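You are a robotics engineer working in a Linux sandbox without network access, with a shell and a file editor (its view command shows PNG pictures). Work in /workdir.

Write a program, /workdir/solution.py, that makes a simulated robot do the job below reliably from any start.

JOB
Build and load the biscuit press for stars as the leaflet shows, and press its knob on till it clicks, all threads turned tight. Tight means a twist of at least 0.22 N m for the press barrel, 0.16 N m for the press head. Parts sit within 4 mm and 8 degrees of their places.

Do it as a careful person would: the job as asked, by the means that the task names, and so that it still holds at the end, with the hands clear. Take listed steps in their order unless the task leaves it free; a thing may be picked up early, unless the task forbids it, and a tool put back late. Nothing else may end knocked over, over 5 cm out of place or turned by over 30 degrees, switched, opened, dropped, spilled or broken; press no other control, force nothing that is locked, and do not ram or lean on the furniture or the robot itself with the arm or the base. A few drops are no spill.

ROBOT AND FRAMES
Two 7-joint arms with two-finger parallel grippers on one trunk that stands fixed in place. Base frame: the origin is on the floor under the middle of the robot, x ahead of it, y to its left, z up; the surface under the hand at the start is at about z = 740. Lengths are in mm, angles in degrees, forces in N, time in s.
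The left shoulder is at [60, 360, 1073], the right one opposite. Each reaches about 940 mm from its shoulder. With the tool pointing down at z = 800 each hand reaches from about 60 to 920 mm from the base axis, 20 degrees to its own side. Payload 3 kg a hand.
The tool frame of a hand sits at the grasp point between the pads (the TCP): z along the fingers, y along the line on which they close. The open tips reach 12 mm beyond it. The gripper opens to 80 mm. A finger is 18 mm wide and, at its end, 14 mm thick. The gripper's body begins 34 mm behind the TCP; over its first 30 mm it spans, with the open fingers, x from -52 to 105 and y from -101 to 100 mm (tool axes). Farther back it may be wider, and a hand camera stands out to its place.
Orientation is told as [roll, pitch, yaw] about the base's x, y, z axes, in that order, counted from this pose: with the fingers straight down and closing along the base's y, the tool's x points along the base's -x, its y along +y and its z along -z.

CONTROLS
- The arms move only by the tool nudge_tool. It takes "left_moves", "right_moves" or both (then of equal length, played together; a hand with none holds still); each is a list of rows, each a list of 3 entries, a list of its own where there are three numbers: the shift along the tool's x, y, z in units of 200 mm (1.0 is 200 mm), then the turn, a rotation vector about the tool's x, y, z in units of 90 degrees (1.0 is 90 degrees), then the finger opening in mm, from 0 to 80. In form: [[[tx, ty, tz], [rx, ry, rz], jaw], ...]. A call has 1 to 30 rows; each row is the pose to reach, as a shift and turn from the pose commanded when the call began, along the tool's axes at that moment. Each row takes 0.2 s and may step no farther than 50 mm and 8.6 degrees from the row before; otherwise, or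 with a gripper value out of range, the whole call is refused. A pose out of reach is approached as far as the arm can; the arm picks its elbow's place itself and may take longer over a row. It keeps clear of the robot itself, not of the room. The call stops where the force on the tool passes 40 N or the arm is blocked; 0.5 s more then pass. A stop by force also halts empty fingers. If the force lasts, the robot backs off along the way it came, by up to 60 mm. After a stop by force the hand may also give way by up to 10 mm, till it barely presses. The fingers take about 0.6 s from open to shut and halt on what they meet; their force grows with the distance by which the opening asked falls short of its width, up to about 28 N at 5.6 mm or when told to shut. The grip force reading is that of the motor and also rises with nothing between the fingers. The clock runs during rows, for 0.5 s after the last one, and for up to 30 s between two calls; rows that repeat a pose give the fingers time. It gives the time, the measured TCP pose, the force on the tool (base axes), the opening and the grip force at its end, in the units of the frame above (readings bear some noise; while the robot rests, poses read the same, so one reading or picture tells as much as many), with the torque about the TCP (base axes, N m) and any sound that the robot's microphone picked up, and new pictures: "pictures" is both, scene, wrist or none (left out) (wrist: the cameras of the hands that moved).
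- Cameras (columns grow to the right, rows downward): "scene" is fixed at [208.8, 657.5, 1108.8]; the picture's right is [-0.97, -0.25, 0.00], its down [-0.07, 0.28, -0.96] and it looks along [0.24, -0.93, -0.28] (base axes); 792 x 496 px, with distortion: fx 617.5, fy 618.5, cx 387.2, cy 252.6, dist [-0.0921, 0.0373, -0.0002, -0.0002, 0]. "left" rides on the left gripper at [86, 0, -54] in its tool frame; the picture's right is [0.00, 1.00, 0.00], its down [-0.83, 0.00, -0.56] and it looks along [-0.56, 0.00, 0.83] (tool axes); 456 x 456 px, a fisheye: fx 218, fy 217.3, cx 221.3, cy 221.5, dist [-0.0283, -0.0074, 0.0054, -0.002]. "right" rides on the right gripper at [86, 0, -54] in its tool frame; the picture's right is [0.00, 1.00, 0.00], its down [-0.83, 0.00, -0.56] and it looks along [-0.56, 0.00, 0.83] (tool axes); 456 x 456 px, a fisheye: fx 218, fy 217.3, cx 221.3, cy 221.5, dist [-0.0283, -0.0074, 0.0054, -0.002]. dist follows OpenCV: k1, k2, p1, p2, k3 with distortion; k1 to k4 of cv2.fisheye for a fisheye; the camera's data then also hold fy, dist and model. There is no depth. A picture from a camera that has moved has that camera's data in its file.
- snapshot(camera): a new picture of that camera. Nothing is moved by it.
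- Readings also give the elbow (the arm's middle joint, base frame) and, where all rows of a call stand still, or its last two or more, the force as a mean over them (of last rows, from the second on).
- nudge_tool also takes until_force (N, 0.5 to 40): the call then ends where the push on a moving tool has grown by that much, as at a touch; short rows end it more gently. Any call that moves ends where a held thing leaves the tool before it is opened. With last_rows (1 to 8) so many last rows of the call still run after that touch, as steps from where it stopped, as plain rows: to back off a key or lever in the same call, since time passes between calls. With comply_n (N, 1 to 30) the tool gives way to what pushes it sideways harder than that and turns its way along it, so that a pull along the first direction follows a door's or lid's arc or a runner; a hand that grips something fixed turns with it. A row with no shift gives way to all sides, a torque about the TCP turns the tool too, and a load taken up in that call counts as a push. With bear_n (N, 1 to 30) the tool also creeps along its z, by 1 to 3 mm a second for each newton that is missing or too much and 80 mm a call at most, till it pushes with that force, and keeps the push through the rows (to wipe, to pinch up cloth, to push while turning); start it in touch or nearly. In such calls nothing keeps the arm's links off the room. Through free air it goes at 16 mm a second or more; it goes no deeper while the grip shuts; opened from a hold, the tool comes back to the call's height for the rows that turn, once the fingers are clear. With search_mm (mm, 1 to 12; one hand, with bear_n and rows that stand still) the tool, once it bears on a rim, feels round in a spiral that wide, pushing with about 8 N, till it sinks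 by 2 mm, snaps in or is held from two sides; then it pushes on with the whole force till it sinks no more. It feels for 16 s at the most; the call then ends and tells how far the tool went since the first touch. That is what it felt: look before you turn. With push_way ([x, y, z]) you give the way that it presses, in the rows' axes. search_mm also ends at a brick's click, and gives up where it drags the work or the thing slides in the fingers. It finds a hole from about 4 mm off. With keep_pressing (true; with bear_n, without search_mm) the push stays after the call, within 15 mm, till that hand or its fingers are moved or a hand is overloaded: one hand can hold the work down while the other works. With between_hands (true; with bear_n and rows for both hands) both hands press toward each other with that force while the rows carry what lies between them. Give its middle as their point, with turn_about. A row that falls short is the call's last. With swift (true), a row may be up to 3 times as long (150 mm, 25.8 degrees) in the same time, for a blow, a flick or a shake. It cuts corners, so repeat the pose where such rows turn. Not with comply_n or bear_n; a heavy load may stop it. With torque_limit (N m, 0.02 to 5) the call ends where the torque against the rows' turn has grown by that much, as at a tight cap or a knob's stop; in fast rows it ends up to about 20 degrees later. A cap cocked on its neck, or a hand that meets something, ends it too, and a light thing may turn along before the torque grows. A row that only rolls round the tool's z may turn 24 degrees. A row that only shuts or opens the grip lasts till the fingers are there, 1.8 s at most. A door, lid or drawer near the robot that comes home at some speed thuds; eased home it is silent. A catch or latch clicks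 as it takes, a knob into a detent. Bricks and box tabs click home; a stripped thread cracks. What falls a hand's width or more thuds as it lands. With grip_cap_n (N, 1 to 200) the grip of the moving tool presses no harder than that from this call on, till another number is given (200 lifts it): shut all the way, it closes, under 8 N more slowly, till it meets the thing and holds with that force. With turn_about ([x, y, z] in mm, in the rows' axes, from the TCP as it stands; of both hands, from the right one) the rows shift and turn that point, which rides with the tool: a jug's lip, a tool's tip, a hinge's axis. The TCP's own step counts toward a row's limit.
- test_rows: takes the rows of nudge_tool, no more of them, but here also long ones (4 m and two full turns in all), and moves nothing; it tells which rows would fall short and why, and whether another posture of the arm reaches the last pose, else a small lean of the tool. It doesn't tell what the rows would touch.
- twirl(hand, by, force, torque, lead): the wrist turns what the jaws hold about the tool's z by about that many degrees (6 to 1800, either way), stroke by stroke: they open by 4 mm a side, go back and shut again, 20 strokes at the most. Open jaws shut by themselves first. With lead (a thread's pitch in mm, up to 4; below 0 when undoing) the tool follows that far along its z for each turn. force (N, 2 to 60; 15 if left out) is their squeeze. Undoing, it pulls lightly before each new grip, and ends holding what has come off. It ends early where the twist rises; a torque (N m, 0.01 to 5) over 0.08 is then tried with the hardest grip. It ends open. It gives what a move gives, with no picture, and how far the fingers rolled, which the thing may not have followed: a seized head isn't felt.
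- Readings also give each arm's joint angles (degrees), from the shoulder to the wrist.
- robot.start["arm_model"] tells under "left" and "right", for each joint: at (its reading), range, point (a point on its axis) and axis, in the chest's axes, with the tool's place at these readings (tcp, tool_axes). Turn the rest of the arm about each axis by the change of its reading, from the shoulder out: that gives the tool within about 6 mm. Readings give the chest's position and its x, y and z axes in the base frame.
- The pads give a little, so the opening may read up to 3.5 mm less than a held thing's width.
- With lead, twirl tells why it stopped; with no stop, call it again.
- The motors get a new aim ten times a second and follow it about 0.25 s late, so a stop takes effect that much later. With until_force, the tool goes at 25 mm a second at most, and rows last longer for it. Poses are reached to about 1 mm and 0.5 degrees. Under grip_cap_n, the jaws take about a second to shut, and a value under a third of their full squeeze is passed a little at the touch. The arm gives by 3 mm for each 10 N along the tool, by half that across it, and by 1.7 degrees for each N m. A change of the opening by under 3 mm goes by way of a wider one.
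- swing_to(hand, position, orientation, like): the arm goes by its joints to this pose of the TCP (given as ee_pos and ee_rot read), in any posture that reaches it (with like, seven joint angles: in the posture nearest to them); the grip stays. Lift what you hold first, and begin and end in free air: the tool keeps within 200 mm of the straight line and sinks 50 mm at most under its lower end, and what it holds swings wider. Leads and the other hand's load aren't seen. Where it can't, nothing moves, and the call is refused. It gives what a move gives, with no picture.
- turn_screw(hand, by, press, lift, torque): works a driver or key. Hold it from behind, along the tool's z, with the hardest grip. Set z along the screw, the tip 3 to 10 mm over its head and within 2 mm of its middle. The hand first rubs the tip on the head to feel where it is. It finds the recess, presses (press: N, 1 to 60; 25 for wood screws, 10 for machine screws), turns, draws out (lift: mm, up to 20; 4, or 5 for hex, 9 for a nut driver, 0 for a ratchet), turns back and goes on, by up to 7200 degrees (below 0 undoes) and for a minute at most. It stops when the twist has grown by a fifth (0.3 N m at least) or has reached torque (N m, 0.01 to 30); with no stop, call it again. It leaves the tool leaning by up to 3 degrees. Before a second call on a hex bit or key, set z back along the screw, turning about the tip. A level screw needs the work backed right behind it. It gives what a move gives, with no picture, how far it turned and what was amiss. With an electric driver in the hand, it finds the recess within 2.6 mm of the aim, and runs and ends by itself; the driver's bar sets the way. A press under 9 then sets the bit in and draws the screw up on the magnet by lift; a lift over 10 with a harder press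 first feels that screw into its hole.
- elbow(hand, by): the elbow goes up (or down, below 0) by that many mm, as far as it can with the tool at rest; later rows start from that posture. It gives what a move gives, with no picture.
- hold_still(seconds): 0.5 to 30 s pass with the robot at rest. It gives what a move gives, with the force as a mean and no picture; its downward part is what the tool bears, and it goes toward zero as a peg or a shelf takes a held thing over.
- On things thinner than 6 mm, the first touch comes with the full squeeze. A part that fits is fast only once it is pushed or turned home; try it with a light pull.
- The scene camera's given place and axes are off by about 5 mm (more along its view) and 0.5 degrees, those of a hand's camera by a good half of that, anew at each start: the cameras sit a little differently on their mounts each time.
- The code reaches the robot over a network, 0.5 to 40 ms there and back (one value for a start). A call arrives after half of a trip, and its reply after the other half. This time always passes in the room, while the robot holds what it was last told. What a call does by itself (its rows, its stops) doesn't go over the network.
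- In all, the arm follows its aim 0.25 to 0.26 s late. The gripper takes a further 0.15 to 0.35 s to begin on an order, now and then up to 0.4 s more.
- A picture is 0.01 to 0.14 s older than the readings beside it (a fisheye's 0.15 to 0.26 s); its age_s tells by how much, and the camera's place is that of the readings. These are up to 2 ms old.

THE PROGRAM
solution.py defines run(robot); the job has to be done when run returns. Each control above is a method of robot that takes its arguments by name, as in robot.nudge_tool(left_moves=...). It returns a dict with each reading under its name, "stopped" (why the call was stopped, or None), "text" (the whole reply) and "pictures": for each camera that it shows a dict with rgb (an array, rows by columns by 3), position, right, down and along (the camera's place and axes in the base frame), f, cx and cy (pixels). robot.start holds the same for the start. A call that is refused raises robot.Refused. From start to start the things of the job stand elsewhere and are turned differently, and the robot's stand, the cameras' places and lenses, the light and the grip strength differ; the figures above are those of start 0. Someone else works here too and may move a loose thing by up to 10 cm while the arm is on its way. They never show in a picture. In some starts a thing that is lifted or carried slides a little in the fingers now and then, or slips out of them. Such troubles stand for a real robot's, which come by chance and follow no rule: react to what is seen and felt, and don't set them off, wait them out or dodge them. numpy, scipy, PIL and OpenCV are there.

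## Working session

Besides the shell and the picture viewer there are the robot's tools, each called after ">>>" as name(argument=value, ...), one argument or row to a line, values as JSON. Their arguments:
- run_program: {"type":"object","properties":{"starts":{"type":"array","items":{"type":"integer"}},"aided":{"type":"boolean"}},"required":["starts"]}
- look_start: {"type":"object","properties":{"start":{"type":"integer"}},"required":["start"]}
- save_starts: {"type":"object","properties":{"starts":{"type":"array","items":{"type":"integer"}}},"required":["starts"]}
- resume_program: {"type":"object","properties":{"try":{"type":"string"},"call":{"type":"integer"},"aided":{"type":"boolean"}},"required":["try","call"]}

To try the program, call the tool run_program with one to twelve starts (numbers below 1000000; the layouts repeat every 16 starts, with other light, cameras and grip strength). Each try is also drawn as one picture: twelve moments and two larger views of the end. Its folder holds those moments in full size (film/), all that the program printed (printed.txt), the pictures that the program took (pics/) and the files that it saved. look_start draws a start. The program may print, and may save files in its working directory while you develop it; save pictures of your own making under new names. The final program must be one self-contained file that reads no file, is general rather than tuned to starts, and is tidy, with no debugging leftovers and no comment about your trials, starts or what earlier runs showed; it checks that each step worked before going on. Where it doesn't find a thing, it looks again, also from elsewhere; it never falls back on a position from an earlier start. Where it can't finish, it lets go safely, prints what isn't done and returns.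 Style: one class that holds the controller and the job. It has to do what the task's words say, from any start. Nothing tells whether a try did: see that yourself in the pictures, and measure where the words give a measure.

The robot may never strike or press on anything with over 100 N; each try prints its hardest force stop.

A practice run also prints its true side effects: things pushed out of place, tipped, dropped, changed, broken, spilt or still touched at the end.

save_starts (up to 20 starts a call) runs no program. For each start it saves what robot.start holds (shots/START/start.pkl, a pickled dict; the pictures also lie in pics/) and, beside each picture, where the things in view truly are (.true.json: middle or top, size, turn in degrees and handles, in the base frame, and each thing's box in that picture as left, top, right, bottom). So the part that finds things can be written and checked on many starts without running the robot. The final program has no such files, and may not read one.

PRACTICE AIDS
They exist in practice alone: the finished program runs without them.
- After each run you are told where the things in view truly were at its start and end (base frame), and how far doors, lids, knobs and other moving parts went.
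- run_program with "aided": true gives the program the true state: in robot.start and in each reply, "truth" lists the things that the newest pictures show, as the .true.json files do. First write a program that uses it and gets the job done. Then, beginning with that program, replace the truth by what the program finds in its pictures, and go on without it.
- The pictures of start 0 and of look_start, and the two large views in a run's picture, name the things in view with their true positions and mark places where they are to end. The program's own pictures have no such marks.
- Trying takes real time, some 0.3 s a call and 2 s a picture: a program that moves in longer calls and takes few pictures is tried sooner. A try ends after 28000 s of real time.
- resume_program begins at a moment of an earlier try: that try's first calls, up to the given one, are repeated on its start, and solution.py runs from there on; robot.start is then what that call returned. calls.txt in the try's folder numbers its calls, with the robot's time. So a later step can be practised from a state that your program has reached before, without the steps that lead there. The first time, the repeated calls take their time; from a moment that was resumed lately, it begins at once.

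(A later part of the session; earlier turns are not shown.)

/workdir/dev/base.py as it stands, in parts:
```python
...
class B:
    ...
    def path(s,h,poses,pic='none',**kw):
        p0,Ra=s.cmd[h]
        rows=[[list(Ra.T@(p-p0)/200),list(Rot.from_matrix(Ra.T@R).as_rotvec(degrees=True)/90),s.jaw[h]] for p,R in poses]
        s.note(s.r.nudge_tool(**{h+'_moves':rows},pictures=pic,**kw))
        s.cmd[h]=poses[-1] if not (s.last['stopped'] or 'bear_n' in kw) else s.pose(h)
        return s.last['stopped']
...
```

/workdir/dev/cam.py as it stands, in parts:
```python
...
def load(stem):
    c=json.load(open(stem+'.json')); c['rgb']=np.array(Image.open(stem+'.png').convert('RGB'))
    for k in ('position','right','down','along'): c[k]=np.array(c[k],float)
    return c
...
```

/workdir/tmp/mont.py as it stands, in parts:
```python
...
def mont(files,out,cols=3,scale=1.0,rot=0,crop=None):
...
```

>>> run_program(
  starts=[1,2,3,4],
  aided=true,
)

```text
start 1: the program ran to its end; ended at 123 s after 62 calls; force stops 2, the hardest at 40 N; side effects: none; picture: runs/016_start1/film.png
truly, at the start (base frame, mm): nose ring middle [551.0, 17.0, 752.0], turned 78.0 degrees; star disc middle [446.0, 246.0, 761.0], turned 103.0 degrees; chilled green dough middle [476.0, 133.0, 760.0], turned 160.0 degrees; chilled pink dough middle [430.0, 427.0, 760.0], turned 9.0 degrees; press piston middle [353.0, 19.0, 788.0], turned 32.0 degrees; press barrel middle [606.0, -142.0, 805.0], turned -17.0 degrees; press head middle [488.0, -317.0, 759.0], turned -143.0 degrees; press knob middle [657.0, -46.0, 755.0], turned 45.0 degrees; parts board middle [530.0, -185.0, 745.0], turned -90.0 degrees; bar disc middle [622.0, 285.0, 761.0], turned 103.0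 degrees; cross disc middle [534.0, 265.0, 761.0], turned 103.0 degrees; disc board middle [525.0, 306.0, 749.0], turned -77.0 degrees; press leaflet middle [829.0, 64.0, 873.0], turned -81.0 degrees
truly, at the end (base frame, mm): nose ring middle [551.0, 17.0, 752.0], turned 78.0 degrees; star disc middle [446.0, 246.0, 761.0], turned 103.0 degrees; chilled green dough middle [476.0, 133.0, 760.0], turned 160.0 degrees; chilled pink dough middle [430.0, 427.0, 760.0], turned 9.0 degrees; press piston middle [353.0, 19.0, 788.0], turned 32.0 degrees; press barrel middle [606.0, -142.0, 805.0], turned -17.0 degrees; press head middle [488.0, -317.0, 759.0], turned -143.0 degrees; press knob middle [657.0, -46.0, 755.0], turned 45.0 degrees; parts board middle [530.0, -185.0, 745.0], turned -90.0 degrees; disc board middle [525.0, 306.0, 749.0], turned -77.0 degrees; cross disc middle [534.0, 265.0, 761.0], turned 103.0 degrees; bar disc middle [622.0, 285.0, 761.0], turned 103.0 degrees
STOP 4.3 [406.4, -449.2, 1033.3] [0.3, -0.4, 0.7] F [0.8, -1.1, -0.9] M [0.03, 0.04, -0.01] w 80.0 0.0 stopped in row 7 (right hand): the force on the tool passed its limit at 40 N (the readings are from after the stop); the commanded pose is now the measured one
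STOP 25.2 [384.4, -449.2, 1037.3] [0.4, -0.3, 0.2] F [-0.4, 3.2, -0.4] M [-0.07, 0.03, -0.01] w 80.0 0.1 stopped in row 9 (right hand): the force on the tool passed its limit at 40 N (the readings are from after the stop); the commanded pose is now the measured one
STOP 122.5 [495.1, -337.5, 996.0] [0.5, -2.5, 4.9] F [-0.1, 0.9, -0.3] M [0.05, -0.02, -0.01] w 80.0 0.0 the right forearm leant on something, up to 60 N | stopped in row 12 (right hand): the arm was blocked (forearm on something outside); the commanded pose is now the measured one

start 2: the program ran to its end; ended at 120 s after 62 calls; force stops 0; side effects: none; picture: runs/016_start2/film.png
truly, at the start (base frame, mm): nose ring middle [717.0, -196.0, 752.0], turned -93.0 degrees; star disc middle [584.0, 57.0, 761.0], turned 90.0 degrees; chilled green dough middle [623.0, 240.0, 760.0], turned -178.0 degrees; chilled pink dough middle [792.0, -84.0, 760.0], turned 124.0 degrees; press piston middle [625.0, -272.0, 798.0], turned 116.0 degrees; press barrel middle [884.0, -426.0, 765.0], turned 84.0 degrees; press head middle [537.0, -143.0, 753.0], turned -41.0 degrees; press knob middle [633.0, -146.0, 755.0], turned 15.0 degrees; cross disc middle [674.0, 56.0, 761.0], turned 90.0 degrees; disc board middle [675.0, 98.0, 749.0], turned -90.0 degrees; bar disc middle [764.0, 55.0, 761.0], turned 90.0 degrees; parts board middle [688.0, -363.0, 745.0], turned -94.0 degrees
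truly, at the end (base frame, mm): nose ring middle [717.0, -196.0, 752.0], turned -93.0 degrees; star disc middle [584.0, 57.0, 761.0], turned 90.0 degrees; chilled green dough middle [623.0, 240.0, 760.0], turned -178.0 degrees; chilled pink dough middle [792.0, -84.0, 760.0], turned 124.0 degrees; press piston middle [625.0, -272.0, 798.0], turned 116.0 degrees; press barrel middle [884.0, -426.0, 765.0], turned 84.0 degrees; press head middle [537.0, -143.0, 753.0], turned -41.0 degrees; press knob middle [633.0, -146.0, 755.0], turned 15.0 degrees; parts board middle [688.0, -363.0, 745.0], turned -94.0 degrees

start 3: the program ran to its end; ended at 123 s after 62 calls; force stops 0; side effects: none; picture: runs/016_start3/film.png
truly, at the start (base frame, mm): nose ring middle [578.0, -29.0, 752.0], turned -163.0 degrees; star disc middle [390.0, 208.0, 761.0], turned 89.0 degrees; chilled green dough middle [536.0, 94.0, 760.0], turned 37.0 degrees; chilled pink dough middle [564.0, 390.0, 760.0], turned 99.0 degrees; press piston middle [417.0, -108.0, 788.0], turned 29.0 degrees; press barrel middle [598.0, -275.0, 805.0], turned 11.0 degrees; press head middle [449.0, -222.0, 763.0], turned 142.0 degrees; press knob middle [587.0, -76.0, 761.0], turned -166.0 degrees; press leaflet middle [767.0, 113.0, 873.0], turned -83.0 degrees; bar disc middle [570.0, 204.0, 761.0], turned 89.0 degrees; parts board middle [488.0, -237.0, 745.0], turned -87.0 degrees; cross disc middle [480.0, 206.0, 761.0], turned 89.0 degrees; disc board middle [481.0, 248.0, 749.0], turned -91.0 degrees
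truly, at the end (base frame, mm): nose ring middle [578.0, -29.0, 752.0], turned -163.0 degrees; star disc middle [390.0, 208.0, 761.0], turned 89.0 degrees; chilled green dough middle [536.0, 94.0, 760.0], turned 37.0 degrees; chilled pink dough middle [564.0, 390.0, 760.0], turned 99.0 degrees; press piston middle [417.0, -108.0, 788.0], turned 29.0 degrees; press barrel middle [598.0, -275.0, 805.0], turned 11.0 degrees; press head middle [449.0, -222.0, 763.0], turned 142.0 degrees; press knob middle [587.0, -76.0, 761.0], turned -166.0 degrees; parts board middle [488.0, -237.0, 745.0], turned -87.0 degrees; disc board middle [481.0, 248.0, 749.0], turned -91.0 degrees; cross disc middle [480.0, 206.0, 761.0], turned 89.0 degrees; bar disc middle [570.0, 204.0, 761.0], turned 89.0 degrees

start 4: the program ran to its end; ended at 121 s after 62 calls; force stops 0; side effects: none; picture: runs/016_start4/film.png
truly, at the start (base frame, mm): nose ring middle [700.0, 30.0, 752.0], turned -46.0 degrees; star disc middle [490.0, 163.0, 761.0], turned 90.0 degrees; chilled green dough middle [466.0, 72.0, 760.0], turned 13.0 degrees; chilled pink dough middle [499.0, 284.0, 770.0], turned -116.0 degrees; press piston middle [572.0, -113.0, 788.0], turned 48.0 degrees; press barrel middle [436.0, -87.0, 765.0], turned 12.0 degrees; press head middle [542.0, -386.0, 763.0], turned 55.0 degrees; press knob middle [678.0, -129.0, 755.0], turned 37.0 degrees; parts board middle [564.0, -280.0, 745.0], turned -90.0 degrees; cross disc middle [580.0, 163.0, 761.0], turned 90.0 degrees; disc board middle [580.0, 205.0, 749.0], turned -90.0 degrees; bar disc middle [670.0, 163.0, 761.0], turned 90.0 degrees; press leaflet middle [860.0, -43.0, 873.0], turned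 -90.0 degrees
truly, at the end (base frame, mm): nose ring middle [700.0, 30.0, 752.0], turned -46.0 degrees; star disc middle [490.0, 163.0, 761.0], turned 90.0 degrees; chilled green dough middle [466.0, 72.0, 760.0], turned 13.0 degrees; chilled pink dough middle [578.0, 253.0, 770.0], turned -114.0 degrees; press piston middle [572.0, -113.0, 788.0], turned 48.0 degrees; press barrel middle [436.0, -87.0, 765.0], turned 12.0 degrees; press head middle [542.0, -386.0, 763.0], turned 55.0 degrees; press knob middle [678.0, -129.0, 755.0], turned 37.0 degrees; parts board middle [564.0, -280.0, 745.0], turned -90.0 degrees
```

```bash
cd /workdir; ls; ls dev runs; cat dev/base.py; cat dev/c1.py; cat dev/cam.py; cat tmp/mont.py
```

```text
dev
pics
runs
shots
solution.py
start0
tmp
dev:
base.py
c1.py
cam.py
e1.py
e2.py
e3.py
e4.py
e5.py
e6.py
e7.py

runs:
002_start0
003_start0
004_start0
005_start0
006_start0
007_start0
008_start0
009_start0
010_start0
010_start16
010_start32
010_start48
011_start0
012_start0
013_start0
014_start0
015_start0
016_start1
016_start2
016_start3
016_start4
import numpy as np, json
from scipy.spatial.transform import Rotation as Rot
R0=np.diag([-1.,1,-1]); Z=np.array([0,0,1.])
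def ori(r=0,p=0,y=0): return Rot.from_euler('xyz',[r,p,y],degrees=True).as_matrix()@R0
def rz(a): return Rot.from_euler('z',a,degrees=True).as_matrix()
class B:
    def __init__(s,robot):
        s.r=robot; s.last=robot.start; s.jaw={h:(80 if s.last[h+'_grasp_force']<5 else 0) for h in ('left','right')}
        s.cmd={h:s.pose(h) for h in s.jaw}; s.T={}; s.note(s.last)
    def note(s,res):
        s.last=res
        for t in res.get('truth') or []: s.T[t['name'].replace('press ','').replace('chilled ','')]=t
    def truth(s,*names):
        s.note(s.r.nudge_tool(left_moves=[[[0,0,0],[0,0,0],s.jaw['left']]],right_moves=[[[0,0,0],[0,0,0],s.jaw['right']]],pictures='both'))
        print('  TRUTH',[(n,s.T[n]['centre'],s.T[n]['yaw'],s.T[n]['tilt']) for n in names if n in s.T])
    def pose(s,h): return np.array(s.last[h+'_ee_pos'],float), ori(*s.last[h+'_ee_rot'])
    def rep(s,h,tag):
        L=s.last; extra=[l for l in L['text'].split('\n') if not l.startswith(('left','right','chest','time','stops so','truth'))]
        print(tag,L['time'],L[h+'_ee_pos'],L[h+'_ee_rot'],'F',L.get(h+'_mean force',L[h+'_contact_force']),'M',L[h+'_moment'],'w',L[h+'_width'],L[h+'_grasp_force'],' | '.join(e[:230] for e in extra))
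    def path(s,h,poses,pic='none',**kw):
        p0,Ra=s.cmd[h]
        rows=[[list(Ra.T@(p-p0)/200),list(Rot.from_matrix(Ra.T@R).as_rotvec(degrees=True)/90),s.jaw[h]] for p,R in poses]
        s.note(s.r.nudge_tool(**{h+'_moves':rows},pictures=pic,**kw))
        s.cmd[h]=poses[-1] if not (s.last['stopped'] or 'bear_n' in kw) else s.pose(h)
        return s.last['stopped']
    def move(s,h,p=None,R=None,jaw=None,step=35,turn=8,rest=0,tag=None,**kw):
        p0,Ra=s.cmd[h]
        p=p0 if p is None else np.array(p,float); R=Ra if R is None else R
        if jaw is not None: s.jaw[h]=jaw
        w=Rot.from_matrix(Ra.T@R).as_rotvec()
        n=max(1,int(np.ceil(max(np.linalg.norm(p-p0)/step,np.degrees(np.linalg.norm(w))/turn))))
        P=[(p0+(p-p0)*(i+1)/n,Ra@Rot.from_rotvec(w*(i+1)/n).as_matrix()) for i in range(n)]; P+=P[-1:]*rest
        st=None
        for k in range(0,len(P),30):
            st=s.path(h,P[k:k+30],**kw)
            if st: break
        if tag or st: s.rep(h,tag or 'STOP')
        return st
    def exact(s,h,p,R=None,tol=0.35,**kw):
        p=np.array(p,float); R=s.cmd[h][1] if R is None else R
        if s.move(h,p,R,**kw): raise SystemExit
        for k in range(6):
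            e=p-s.pose(h)[0]
            w=Rot.from_matrix(R@s.pose(h)[1].T).as_rotvec()
            if np.linalg.norm(e)<tol and np.linalg.norm(w)<0.005: break
            if s.move(h,s.cmd[h][0]+0.7*e,Rot.from_rotvec(w*0.9).as_matrix()@s.cmd[h][1]): raise SystemExit
    def rel(s,h,d,**kw): return s.move(h,s.cmd[h][0]+np.array(d,float),**kw)
    def grip(s,h,jaw,**kw): s.move(h,jaw=jaw,rest=2,tag=f'grip{jaw}',**kw)
    def hold(s,h,t=0.5):
        s.note(s.r.hold_still(seconds=t)); s.rep(h,'   hold')
    def call(s,h,name,**kw):
        s.note(getattr(s.r,name)(hand=h,**kw)); s.cmd[h]=s.pose(h); s.rep(h,name)
    def test(s,h,poses):
        p0,Ra=s.cmd[h]
        rows=[[list(Ra.T@(np.array(p)-p0)/200),list(Rot.from_matrix(Ra.T@R).as_rotvec(degrees=True)/90),s.jaw[h]] for p,R in poses]
        return s.r.test_rows(**{h+'_moves':rows})['text']
def aim(az,phi): return ori(0,phi,az+180)
import pickle
def run(robot):
    b=B(robot); C=lambda n:np.array(b.T[n]['centre']); D=[]
    M={'left':-1,'right':1}; state={h:[180.*M[h],0.] for h in M}
    def go(h,p,az=180,phi=0,tag=None):
        az*=M[h]; p=np.array(p,float); p0=b.cmd[h][0]; a0,f0=state[h]
        n=max(1,int(np.ceil(max(np.linalg.norm(p-p0)/40,(abs(az-a0)+abs(phi-f0))/8))))
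        P=[(p0+(p-p0)*t,aim(a0+(az-a0)*t,f0+(phi-f0)*t)) for t in np.arange(1,n+1)/n]+[(p,aim(az,phi))]*(2 if tag else 0)
        for k in range(0,len(P),20):
            if b.path(h,P[k:k+20],pic='wrist' if tag and k+20>=len(P) else 'none'): b.rep(h,'STOP')
        state[h]=[az,phi]
        if tag: D.append(dict(tag=tag,hand=h,pic=b.last['pictures'][h],pos=b.last[h+'_ee_pos'],rot=b.last[h+'_ee_rot'],width=b.last[h+'_width'],truth=b.last.get('truth')))
    park=lambda h:go(h,[380,-480*M[h],1040])
    park('left'); park('right')
    for h in M:
        for x,y in ((430,420),(650,420),(650,140),(430,140)): go(h,[x,-y*M[h],1000],tag='survey')
        park(h)
    for h in M:
        d=C('star disc'); rad=M[h]*np.degrees(np.arctan2(d[1]+360*M[h],d[0]-60))
        go(h,[d[0],d[1],1000])
        for az,phi,t in ((180,0,(0,0,140)),(130,25,(20,50,160)),(70,0,(40,-50,140)),(20,20,(0,0,160)),(90,-20,(50,0,170)),(150,0,(0,-70,220))):
            go(h,d-aim((az+rad)*M[h],phi)@np.array(t,float),az+rad,phi,tag='cal')
        go(h,[d[0],d[1],1000])
        for n in ('nose ring','star disc','barrel','green dough','pink dough','piston','head','knob'):
            if n not in b.T: print('missing',n); continue
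            d=C(n)
            if (d[1]>0)!=(h=='left'): continue
            z=max([b.T[n]['foot_top_z'][1]+50]+[t['foot_top_z'][1]+30 for m,t in b.T.items() if m in('barrel','piston') and np.hypot(*(np.array(t['centre'])-d)[:2])<220])
            go(h,[d[0],d[1]-45,920]); go(h,[d[0],d[1]-45,z],tag=n); go(h,[d[0],d[1]+45,z],tag=n); go(h,[d[0],d[1]+45,920])
        park(h)
    pickle.dump(D,open('data.pkl','wb'))
import numpy as np, json, cv2
from PIL import Image
from scipy.spatial.transform import Rotation as Rot
R0=np.diag([-1.,1,-1])
def ori(r=0,p=0,y=0): return Rot.from_euler('xyz',[r,p,y],degrees=True).as_matrix()@R0
def load(stem):
    c=json.load(open(stem+'.json')); c['rgb']=np.array(Image.open(stem+'.png').convert('RGB'))
    for k in ('position','right','down','along'): c[k]=np.array(c[k],float)
    return c
def proj(c,P):
    Q=(np.asarray(P,float)-c['position'])@np.array([c['right'],c['down'],c['along']]).T
    d=c['dist']
    if c['model']=='fisheye':
        r=np.hypot(Q[...,0],Q[...,1]); t=np.arctan2(r,Q[...,2]); s=t*(1+d[0]*t**2+d[1]*t**4+d[2]*t**6+d[3]*t**8)/np.maximum(r,1e-9)
        x,y=Q[...,0]*s,Q[...,1]*s
    else:
        x,y=Q[...,0]/Q[...,2],Q[...,1]/Q[...,2]; r2=x*x+y*y; s=1+d[0]*r2+d[1]*r2*r2; x,y=x*s,y*s
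    return np.stack([c['f']*x+c['cx'],c['fy']*y+c['cy']],-1)
import sys
from PIL import Image
def mont(files,out,cols=3,scale=1.0,rot=0,crop=None):
    ims=[Image.open(f).convert('RGB') for f in files]
    if crop: ims=[i.crop(crop) for i in ims]
    ims=[i.rotate(rot).resize((int(i.width*scale),int(i.height*scale)),Image.BICUBIC) for i in ims]
    w=max(i.width for i in ims);h=max(i.height for i in ims)
    W=Image.new('RGB',(w*min(cols,len(ims)),h*((len(ims)+cols-1)//cols)))
    for k,i in enumerate(ims): W.paste(i,((k%cols)*w,(k//cols)*h))
    W.save(out)
```

```bash
cd /workdir; ls runs/016_start1 runs/016_start1/film runs/016_start1/pics | head -100; cat runs/016_start1/calls.txt | head -80; cat runs/016_start1/printed.txt | head -60
```

```text
runs/016_start1:
calls.txt
data.pkl
film
film.png
pics
printed.txt
solution.py

runs/016_start1/film:
00_0s.png
01_12s.png
02_25s.png
03_33s.png
04_46s.png
05_57s.png
06_68s.png
07_83s.png
08_94s.png
09_100s.png
10_113s.png
11_123s.png

runs/016_start1/pics:
000_left.json
000_left.png
000_right.json
000_right.png
000_scene.json
000_scene.png
003_left.json
003_left.png
005_left.json
005_left.png
006_left.json
006_left.png
007_left.json
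007_left.png
010_right.json
010_right.png
011_right.json
011_right.png
013_right.json
013_right.png
014_right.json
014_right.png
018_left.json
018_left.png
019_left.json
019_left.png
021_left.json
021_left.png
022_left.json
022_left.png
024_left.json
024_left.png
025_left.json
025_left.png
029_left.json
029_left.png
030_left.json
030_left.png
034_left.json
034_left.png
035_left.json
035_left.png
039_left.json
039_left.png
040_left.json
040_left.png
044_left.json
044_left.png
045_left.json
045_left.png
049_left.json
049_left.png
051_left.json
051_left.png
056_right.json
056_right.png
057_right.json
057_right.png
059_right.json
059_right.png
060_right.json
060_right.png
062_right.json
062_right.png
063_right.json
063_right.png
067_right.json
067_right.png
069_right.json
069_right.png
072_right.json
072_right.png
073_right.json
073_right.png
077_right.json
077_right.png
1 2.4 s nudge_tool
2 4.3 s nudge_tool
3 5.9 s nudge_tool
4 8.0 s nudge_tool
5 10.3 s nudge_tool
6 12.5 s nudge_tool
7 14.8 s nudge_tool
8 16.1 s nudge_tool
9 18.3 s nudge_tool
10 20.6 s nudge_tool
11 22.7 s nudge_tool
12 25.2 s nudge_tool
13 27.9 s nudge_tool
14 30.2 s nudge_tool
15 33.1 s nudge_tool
16 36.2 s nudge_tool
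17 39.0 s nudge_tool
18 42.7 s nudge_tool
19 45.6 s nudge_tool
20 46.6 s nudge_tool
21 48.7 s nudge_tool
22 49.8 s nudge_tool
23 51.4 s nudge_tool
24 52.1 s nudge_tool
25 53.6 s nudge_tool
26 55.1 s nudge_tool
27 56.7 s nudge_tool
28 57.8 s nudge_tool
29 59.5 s nudge_tool
30 60.9 s nudge_tool
31 62.4 s nudge_tool
32 63.3 s nudge_tool
33 65.1 s nudge_tool
34 66.6 s nudge_tool
35 68.1 s nudge_tool
36 69.3 s nudge_tool
37 72.4 s nudge_tool
38 73.5 s nudge_tool
39 75.0 s nudge_tool
40 75.8 s nudge_tool
41 78.5 s nudge_tool
42 82.6 s nudge_tool
43 85.2 s nudge_tool
44 87.7 s nudge_tool
45 90.9 s nudge_tool
46 93.7 s nudge_tool
47 97.4 s nudge_tool
48 100.3 s nudge_tool
49 101.7 s nudge_tool
50 104.6 s nudge_tool
51 105.7 s nudge_tool
52 107.3 s nudge_tool
53 108.0 s nudge_tool
54 110.1 s nudge_tool
55 111.2 s nudge_tool
56 112.8 s nudge_tool
57 113.5 s nudge_tool
58 115.5 s nudge_tool
59 116.6 s nudge_tool
60 118.1 s nudge_tool
61 118.8 s nudge_tool
62 122.5 s nudge_tool
STOP 4.3 [406.4, -449.2, 1033.3] [0.3, -0.4, 0.7] F [0.8, -1.1, -0.9] M [0.03, 0.04, -0.01] w 80.0 0.0 stopped in row 7 (right hand): the force on the tool passed its limit at 40 N (the readings are from after the stop); the commanded pose is now the measured one
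STOP 25.2 [384.4, -449.2, 1037.3] [0.4, -0.3, 0.2] F [-0.4, 3.2, -0.4] M [-0.07, 0.03, -0.01] w 80.0 0.1 stopped in row 9 (right hand): the force on the tool passed its limit at 40 N (the readings are from after the stop); the commanded pose is now the measured one
STOP 122.5 [495.1, -337.5, 996.0] [0.5, -2.5, 4.9] F [-0.1, 0.9, -0.3] M [0.05, -0.02, -0.01] w 80.0 0.0 the right forearm leant on something, up to 60 N | stopped in row 12 (right hand): the arm was blocked (forearm on something outside); the commanded pose is now the measured one
```

View /workdir/runs/016_start1/film.png

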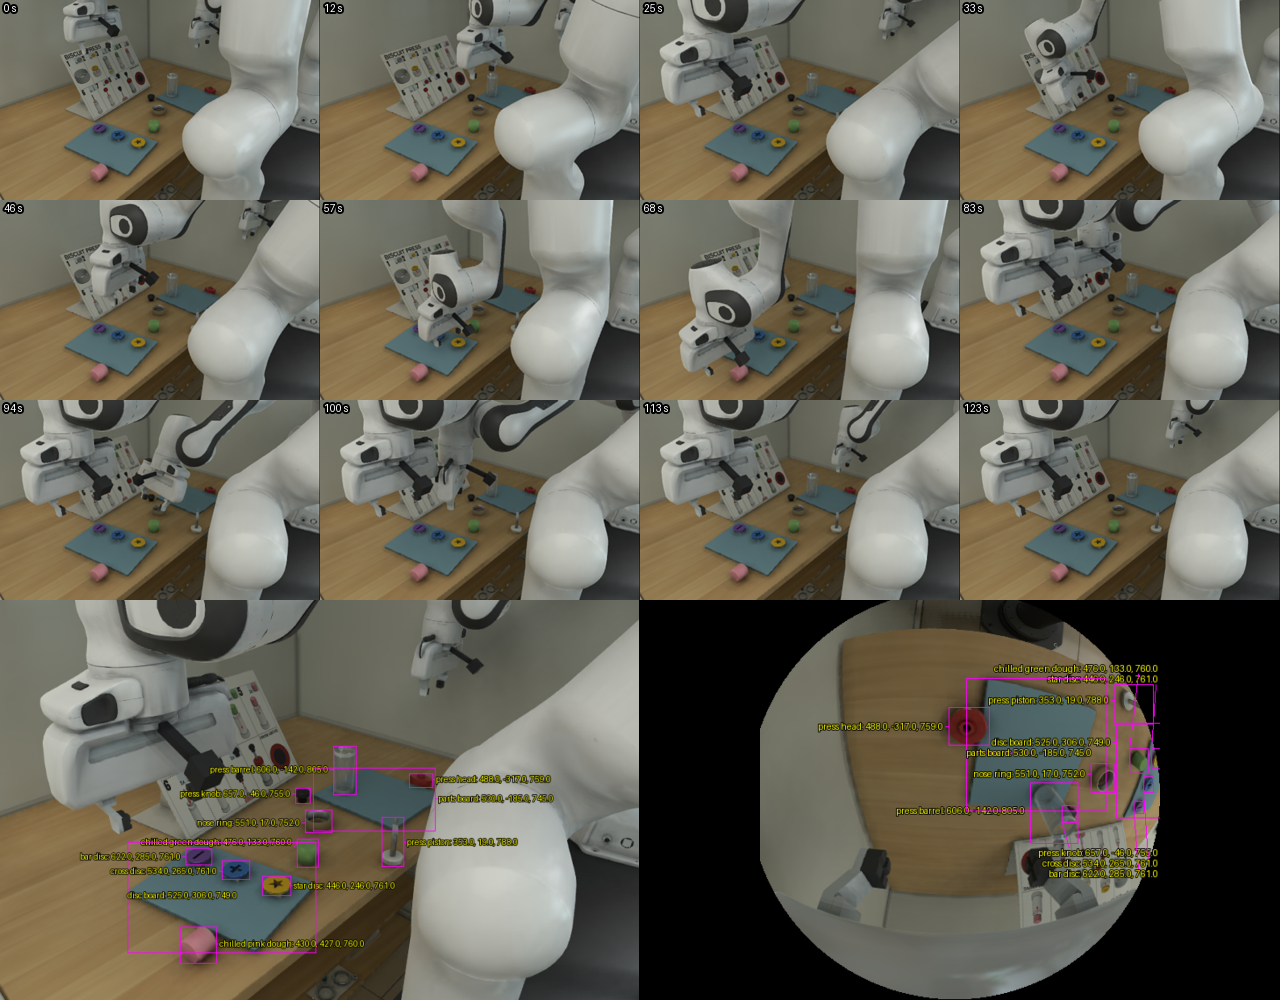

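```bash
cd /workdir; python3 -c "
import sys; sys.path.insert(0,'tmp')
from mont import mont
mont([f'shots/{i}/pics/000_scene.png' for i in range(16)],'tmp/scenes.png',cols=4,scale=0.6)
"; ls shots/0 shots/0/pics
```

```text
shots/0:
pics
start.pkl

shots/0/pics:
000_left.json
000_left.png
000_left.true.json
000_right.json
000_right.png
000_right.true.json
000_scene.json
000_scene.png
000_scene.true.json
```

View /workdir/tmp/scenes.png

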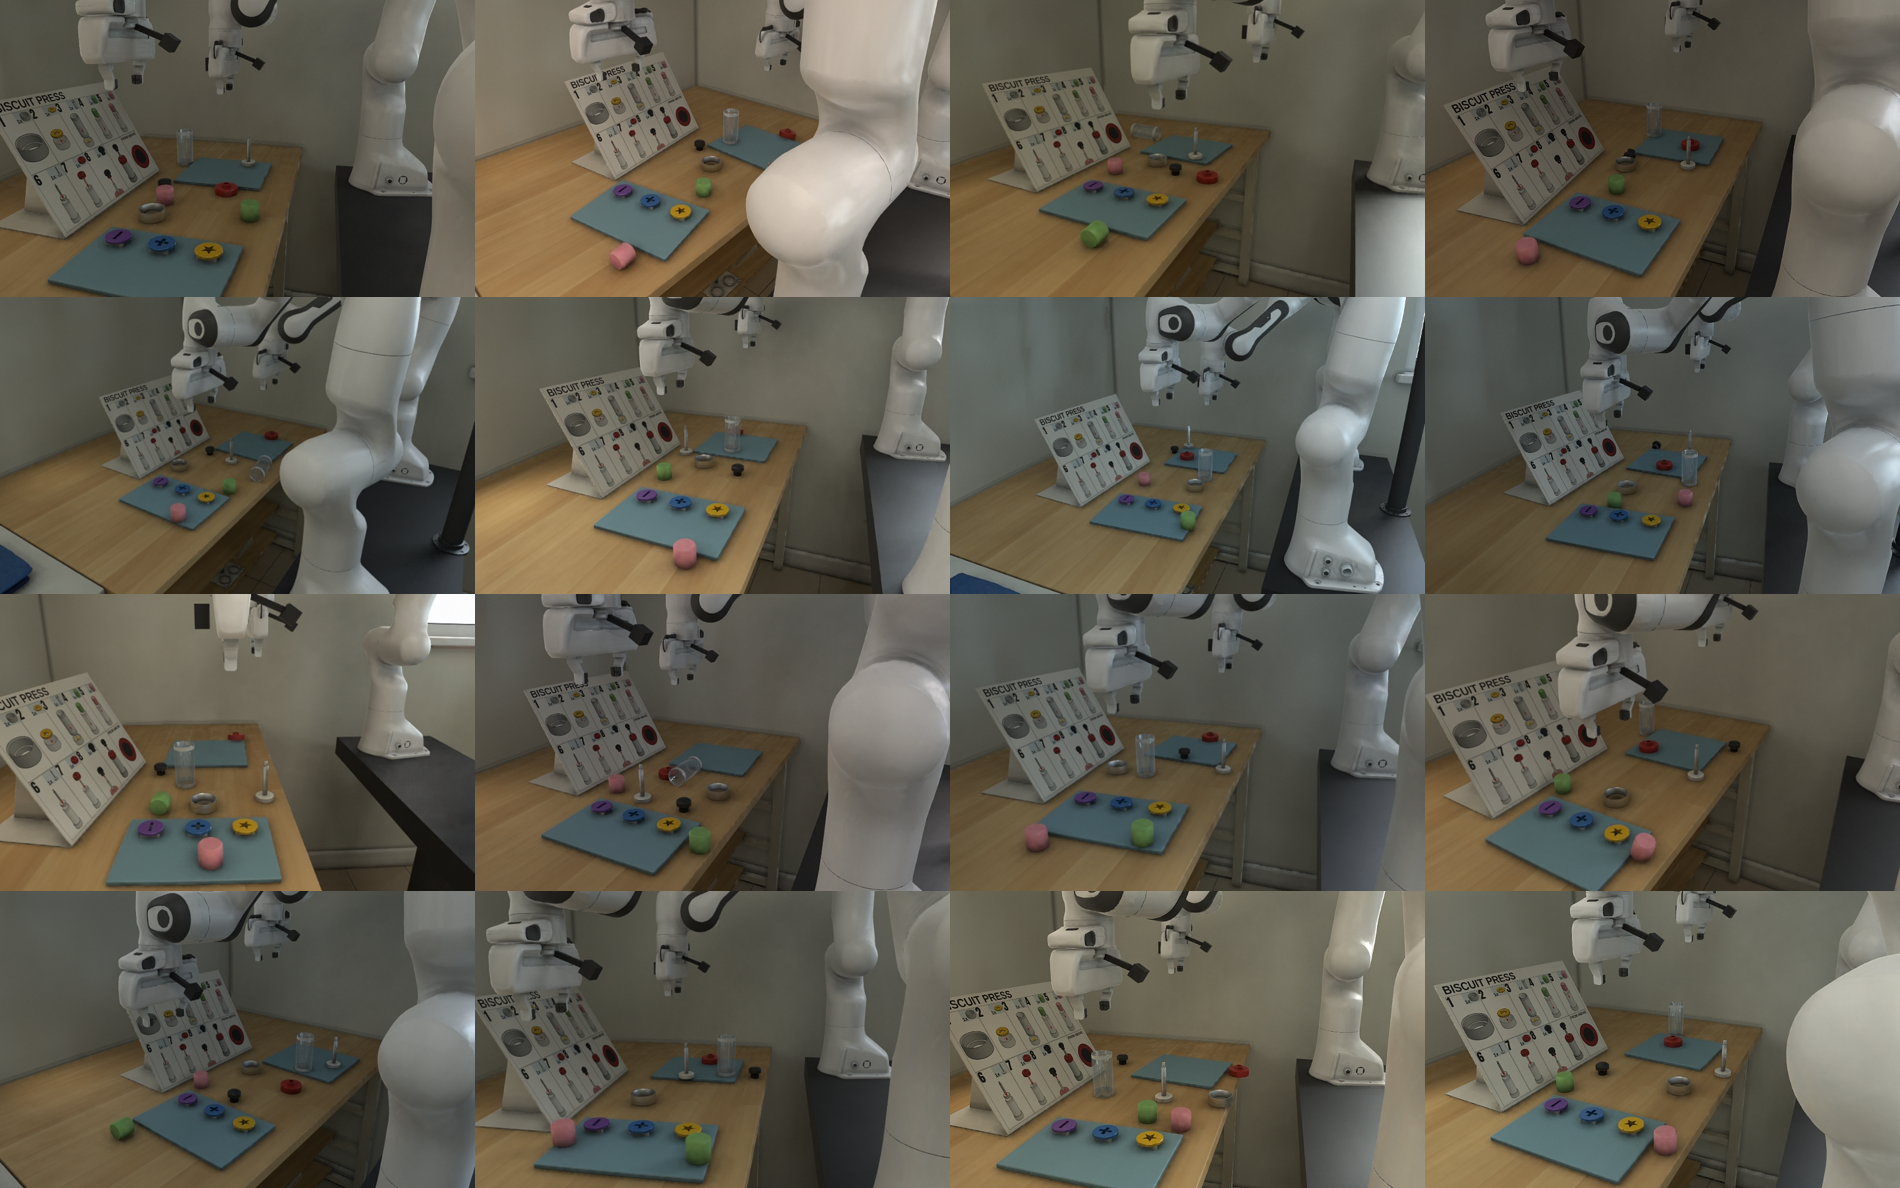

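```bash
cd /workdir; cat > dev/lay.py <<'E'
import json,pickle,numpy as np
def truth(i):
    T={}
    for c in ('scene','left','right'):
        d=json.load(open(f'/workdir/shots/{i}/pics/000_{c}.true.json'))
        L=d if isinstance(d,list) else d.get('things',d)
        for t in L: T[t['name'].replace('press ','').replace('chilled ','')]=t
    return T
if __name__=='__main__':
    for i in range(16):
        T=truth(i); s=pickle.load(open(f'/workdir/shots/{i}/start.pkl','rb'))
        print(i,'L',np.round(s['left_ee_pos']),s['left_ee_rot'],'R',np.round(s['right_ee_pos']),s['right_ee_rot'],'elb',np.round(s['left_elbow']),np.round(s['right_elbow']))
        print('   ',' '.join(f"{n[:7]}({t['centre'][0]:.0f},{t['centre'][1]:.0f},{t['centre'][2]:.0f}"+(f",t{t['tilt']:.0f}" if t.get('tilt',0)>3 else '')+(f",y{t['yaw']:.0f}" if 'board' in n or 'leaf' in n else '')+')' for n,t in sorted(T.items())))
E
python3 dev/lay.py
```

```text
0 L [ 570.   40. 1045.] [0.0, 0.0, 0.0] R [ 483. -342.  991.] [0.0, 0.0, 0.0] elb [ 182.  291. 1367.] [  58. -357. 1399.]
    bar dis(569,111,761) barrel(628,-392,795) cross d(479,112,761) disc bo(480,154,749,y-91) green d(353,-66,760) head(441,-196,753) knob(601,-174,755) leaflet(775,-92,873,y-91) nose ri(560,-15,752) parts b(480,-335,745,y-90) pink do(566,-98,760) piston(427,-403,798) star di(389,113,761)
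1 L [ 614.  259. 1073.] [0.0, 0.0, 0.0] R [ 547. -294.  996.] [0.0, 0.0, 0.0] elb [ 153.  344. 1387.] [ 119. -350. 1394.]
    bar dis(622,285,761) barrel(606,-142,805) cross d(534,265,761) disc bo(525,306,749,y-77) green d(476,133,760) head(488,-317,759,t12) knob(657,-46,755) leaflet(829,64,873,y-81) nose ri(551,17,752) parts b(530,-185,745,y-90) pink do(430,427,760,t90) piston(353,19,788) star di(446,246,761)
2 L [ 510.  140. 1014.] [0.0, 0.0, 0.0] R [ 445. -290. 1062.] [0.0, 0.0, 0.0] elb [ 110.  334. 1395.] [  -7. -360. 1393.]
    bar dis(764,55,761) barrel(884,-426,765,t90) cross d(674,56,761) disc bo(675,98,749,y-90) green d(623,240,760,t90) head(537,-143,753) knob(633,-146,755) nose ri(717,-196,752) parts b(688,-363,745,y-94) pink do(792,-84,760) piston(625,-272,798) star di(584,57,761)
3 L [ 628.  222. 1048.] [0.0, 0.0, 0.0] R [ 498. -262. 1058.] [0.0, 0.0, 0.0] elb [ 176.  335. 1376.] [  49. -351. 1398.]
    bar dis(570,204,761) barrel(598,-275,805) cross d(480,206,761) disc bo(481,248,749,y-91) green d(536,94,760) head(449,-222,763) knob(587,-76,761,t126) leaflet(767,113,873,y-83) nose ri(578,-29,752) parts b(488,-237,745,y-87) pink do(564,390,760) piston(417,-108,788) star di(390,208,761)
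4 L [ 514.  141. 1044.] [0.0, 0.0, 0.0] R [ 491. -237. 1022.] [0.0, 0.0, 0.0] elb [ 106.  336. 1394.] [  61. -350. 1396.]
    bar dis(670,163,761) barrel(436,-87,765,t90) cross d(580,163,761) disc bo(580,205,749,y-90) green d(466,72,760) head(542,-386,763) knob(678,-129,755) leaflet(860,-43,873,y-90) nose ri(700,30,752) parts b(564,-280,745,y-90) pink do(499,284,770) piston(572,-113,788) star di(490,163,761)
5 L [ 645.  162. 1006.] [0.0, 0.0, 0.0] R [ 593. -341. 1078.] [0.0, 0.0, 0.0] elb [ 215.  314. 1355.] [ 125. -359. 1392.]
    bar dis(670,263,761) barrel(581,-123,805) cross d(580,263,761) disc bo(580,305,749,y-90) green d(697,127,760) head(625,-304,761,t17) knob(515,31,755) leaflet(871,82,873,y-91) nose ri(628,6,752) parts b(580,-185,745,y-90) pink do(493,423,760) piston(720,-63,788) star di(490,263,761)
6 L [ 524.  199. 1072.] [0.0, 0.0, 0.0] R [ 500. -192.  994.] [0.0, 0.0, 0.0] elb [  88.  345. 1398.] [ 100. -339. 1398.]
    bar dis(625,266,761) barrel(459,-9,795) cross d(535,261,761) disc bo(533,303,749,y-87) green d(397,329,770) head(585,-157,763) knob(666,-220,755) leaflet(825,122,873,y-94) nose ri(465,79,752) parts b(530,-185,745,y-90) pink do(642,110,760) piston(627,-285,798) star di(445,256,761)
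7 L [ 565.   33. 1021.] [0.0, 0.0, 0.0] R [ 438. -488. 1085.] [0.0, 0.0, 0.0] elb [ 186.  285. 1367.] [  -6. -340. 1391.]
    bar dis(633,60,761) barrel(415,-230,795) cross d(543,60,761) disc bo(543,102,749,y-90) green d(588,-15,760) head(523,-316,763) knob(615,-516,756,t70) leaflet(830,-183,873,y-99) nose ri(590,-121,752) parts b(526,-378,745,y-96) pink do(396,-89,760) piston(467,-479,798) star di(453,60,761)
8 L [ 569.  135. 1078.] [0.0, 0.0, 0.0] R [ 485. -278. 1060.] [0.0, 0.0, 0.0] elb [ 142.  323. 1384.] [  34. -353. 1397.]
    bar dis(720,113,761) barrel(674,-121,795) cross d(630,113,761) disc bo(630,155,749,y-90) green d(717,12,760,t90) head(529,-466,759,t13) knob(748,-190,755) nose ri(623,4,752) parts b(625,-339,745,y-91) pink do(604,208,770) piston(483,-35,788) star di(540,113,761)
9 L [ 529.  282. 1079.] [0.0, 0.0, 0.0] R [ 603. -158. 1008.] [0.0, 0.0, 0.0] elb [  73.  352. 1402.] [ 185. -317. 1370.]
    bar dis(620,213,761) barrel(544,-56,765,t90) cross d(530,213,761) disc bo(530,255,749,y-90) green d(355,239,760) head(597,-48,753) knob(459,113,755) leaflet(830,-44,873,y-91) nose ri(416,9,752) parts b(524,-236,745,y-88) pink do(670,94,760) piston(578,110,788) star di(440,213,761)
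10 L [559. 108. 989.] [0.0, 0.0, 0.0] R [ 462. -358. 1014.] [0.0, 0.0, 0.0] elb [ 173.  309. 1378.] [  23. -358. 1398.]
    bar dis(673,109,761) barrel(620,-108,795) cross d(583,104,761) disc bo(581,146,749,y-87) green d(479,217,770) head(529,-446,763) knob(555,-244,765) leaflet(869,-69,873,y-88) nose ri(704,-101,752) parts b(560,-340,745,y-95) pink do(665,285,760) piston(424,-197,788) star di(493,98,761)
11 L [552. 147. 989.] [0.0, 0.0, 0.0] R [ 519. -229. 1087.] [0.0, 0.0, 0.0] elb [ 157.  320. 1384.] [  70. -346. 1400.]
    bar dis(720,163,761) barrel(779,-353,795) cross d(630,163,761) disc bo(630,205,749,y-90) green d(768,69,760) head(697,-226,763) knob(476,-363,755) leaflet(913,31,873,y-90) nose ri(625,45,752) parts b(630,-285,745,y-90) pink do(470,178,765,t18) piston(510,-152,788) star di(540,163,761)
12 L [620. 318. 991.] [0.0, 0.0, 0.0] R [ 679. -166. 1069.] [0.0, 0.0, 0.0] elb [ 179.  351. 1377.] [ 229. -313. 1348.]
    bar dis(620,263,761) barrel(491,-98,805) cross d(530,263,761) disc bo(530,305,749,y-90) green d(637,449,760,t90) head(462,23,753) knob(545,169,755) leaflet(819,55,873,y-89) nose ri(620,-3,752) parts b(509,-183,745,y-91) pink do(669,162,760) piston(429,-175,798) star di(440,263,761)
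13 L [638. 206. 987.] [0.0, 0.0, 0.0] R [ 555. -275.  982.] [0.0, 0.0, 0.0] elb [ 212.  327. 1358.] [ 136. -345. 1391.]
    bar dis(579,169,761) barrel(391,-225,805) cross d(489,163,761) disc bo(487,205,749,y-86) green d(360,239,770) head(460,-342,763) knob(312,-243,755) leaflet(773,-16,873,y-86) nose ri(552,-5,752) parts b(480,-285,745,y-90) pink do(608,235,770) piston(495,-180,798) star di(400,158,761)
14 L [563. 119. 991.] [0.0, 0.0, 0.0] R [ 546. -378. 1034.] [0.0, 0.0, 0.0] elb [ 169.  309. 1378.] [  97. -362. 1398.]
    bar dis(620,163,761) barrel(641,-49,795) cross d(530,163,761) disc bo(530,205,749,y-90) green d(485,55,760) head(332,-293,753) knob(698,-291,755) leaflet(817,-6,873,y-91) nose ri(349,-73,752) parts b(492,-275,745,y-97) pink do(406,71,760) piston(485,-58,788) star di(440,163,761)
15 L [ 535.    5. 1025.] [0.0, 0.0, 0.0] R [ 484. -344. 1080.] [0.0, 0.0, 0.0] elb [ 172.  281. 1368.] [  17. -366. 1395.]
    bar dis(620,113,761) barrel(589,-477,795) cross d(530,113,761) disc bo(530,155,749,y-90) green d(674,15,760) head(550,-360,763) knob(642,-100,755) leaflet(819,-45,873,y-90) nose ri(425,-95,752) parts b(527,-336,745,y-93) pink do(361,131,760) piston(354,-226,788) star di(440,113,761)
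```

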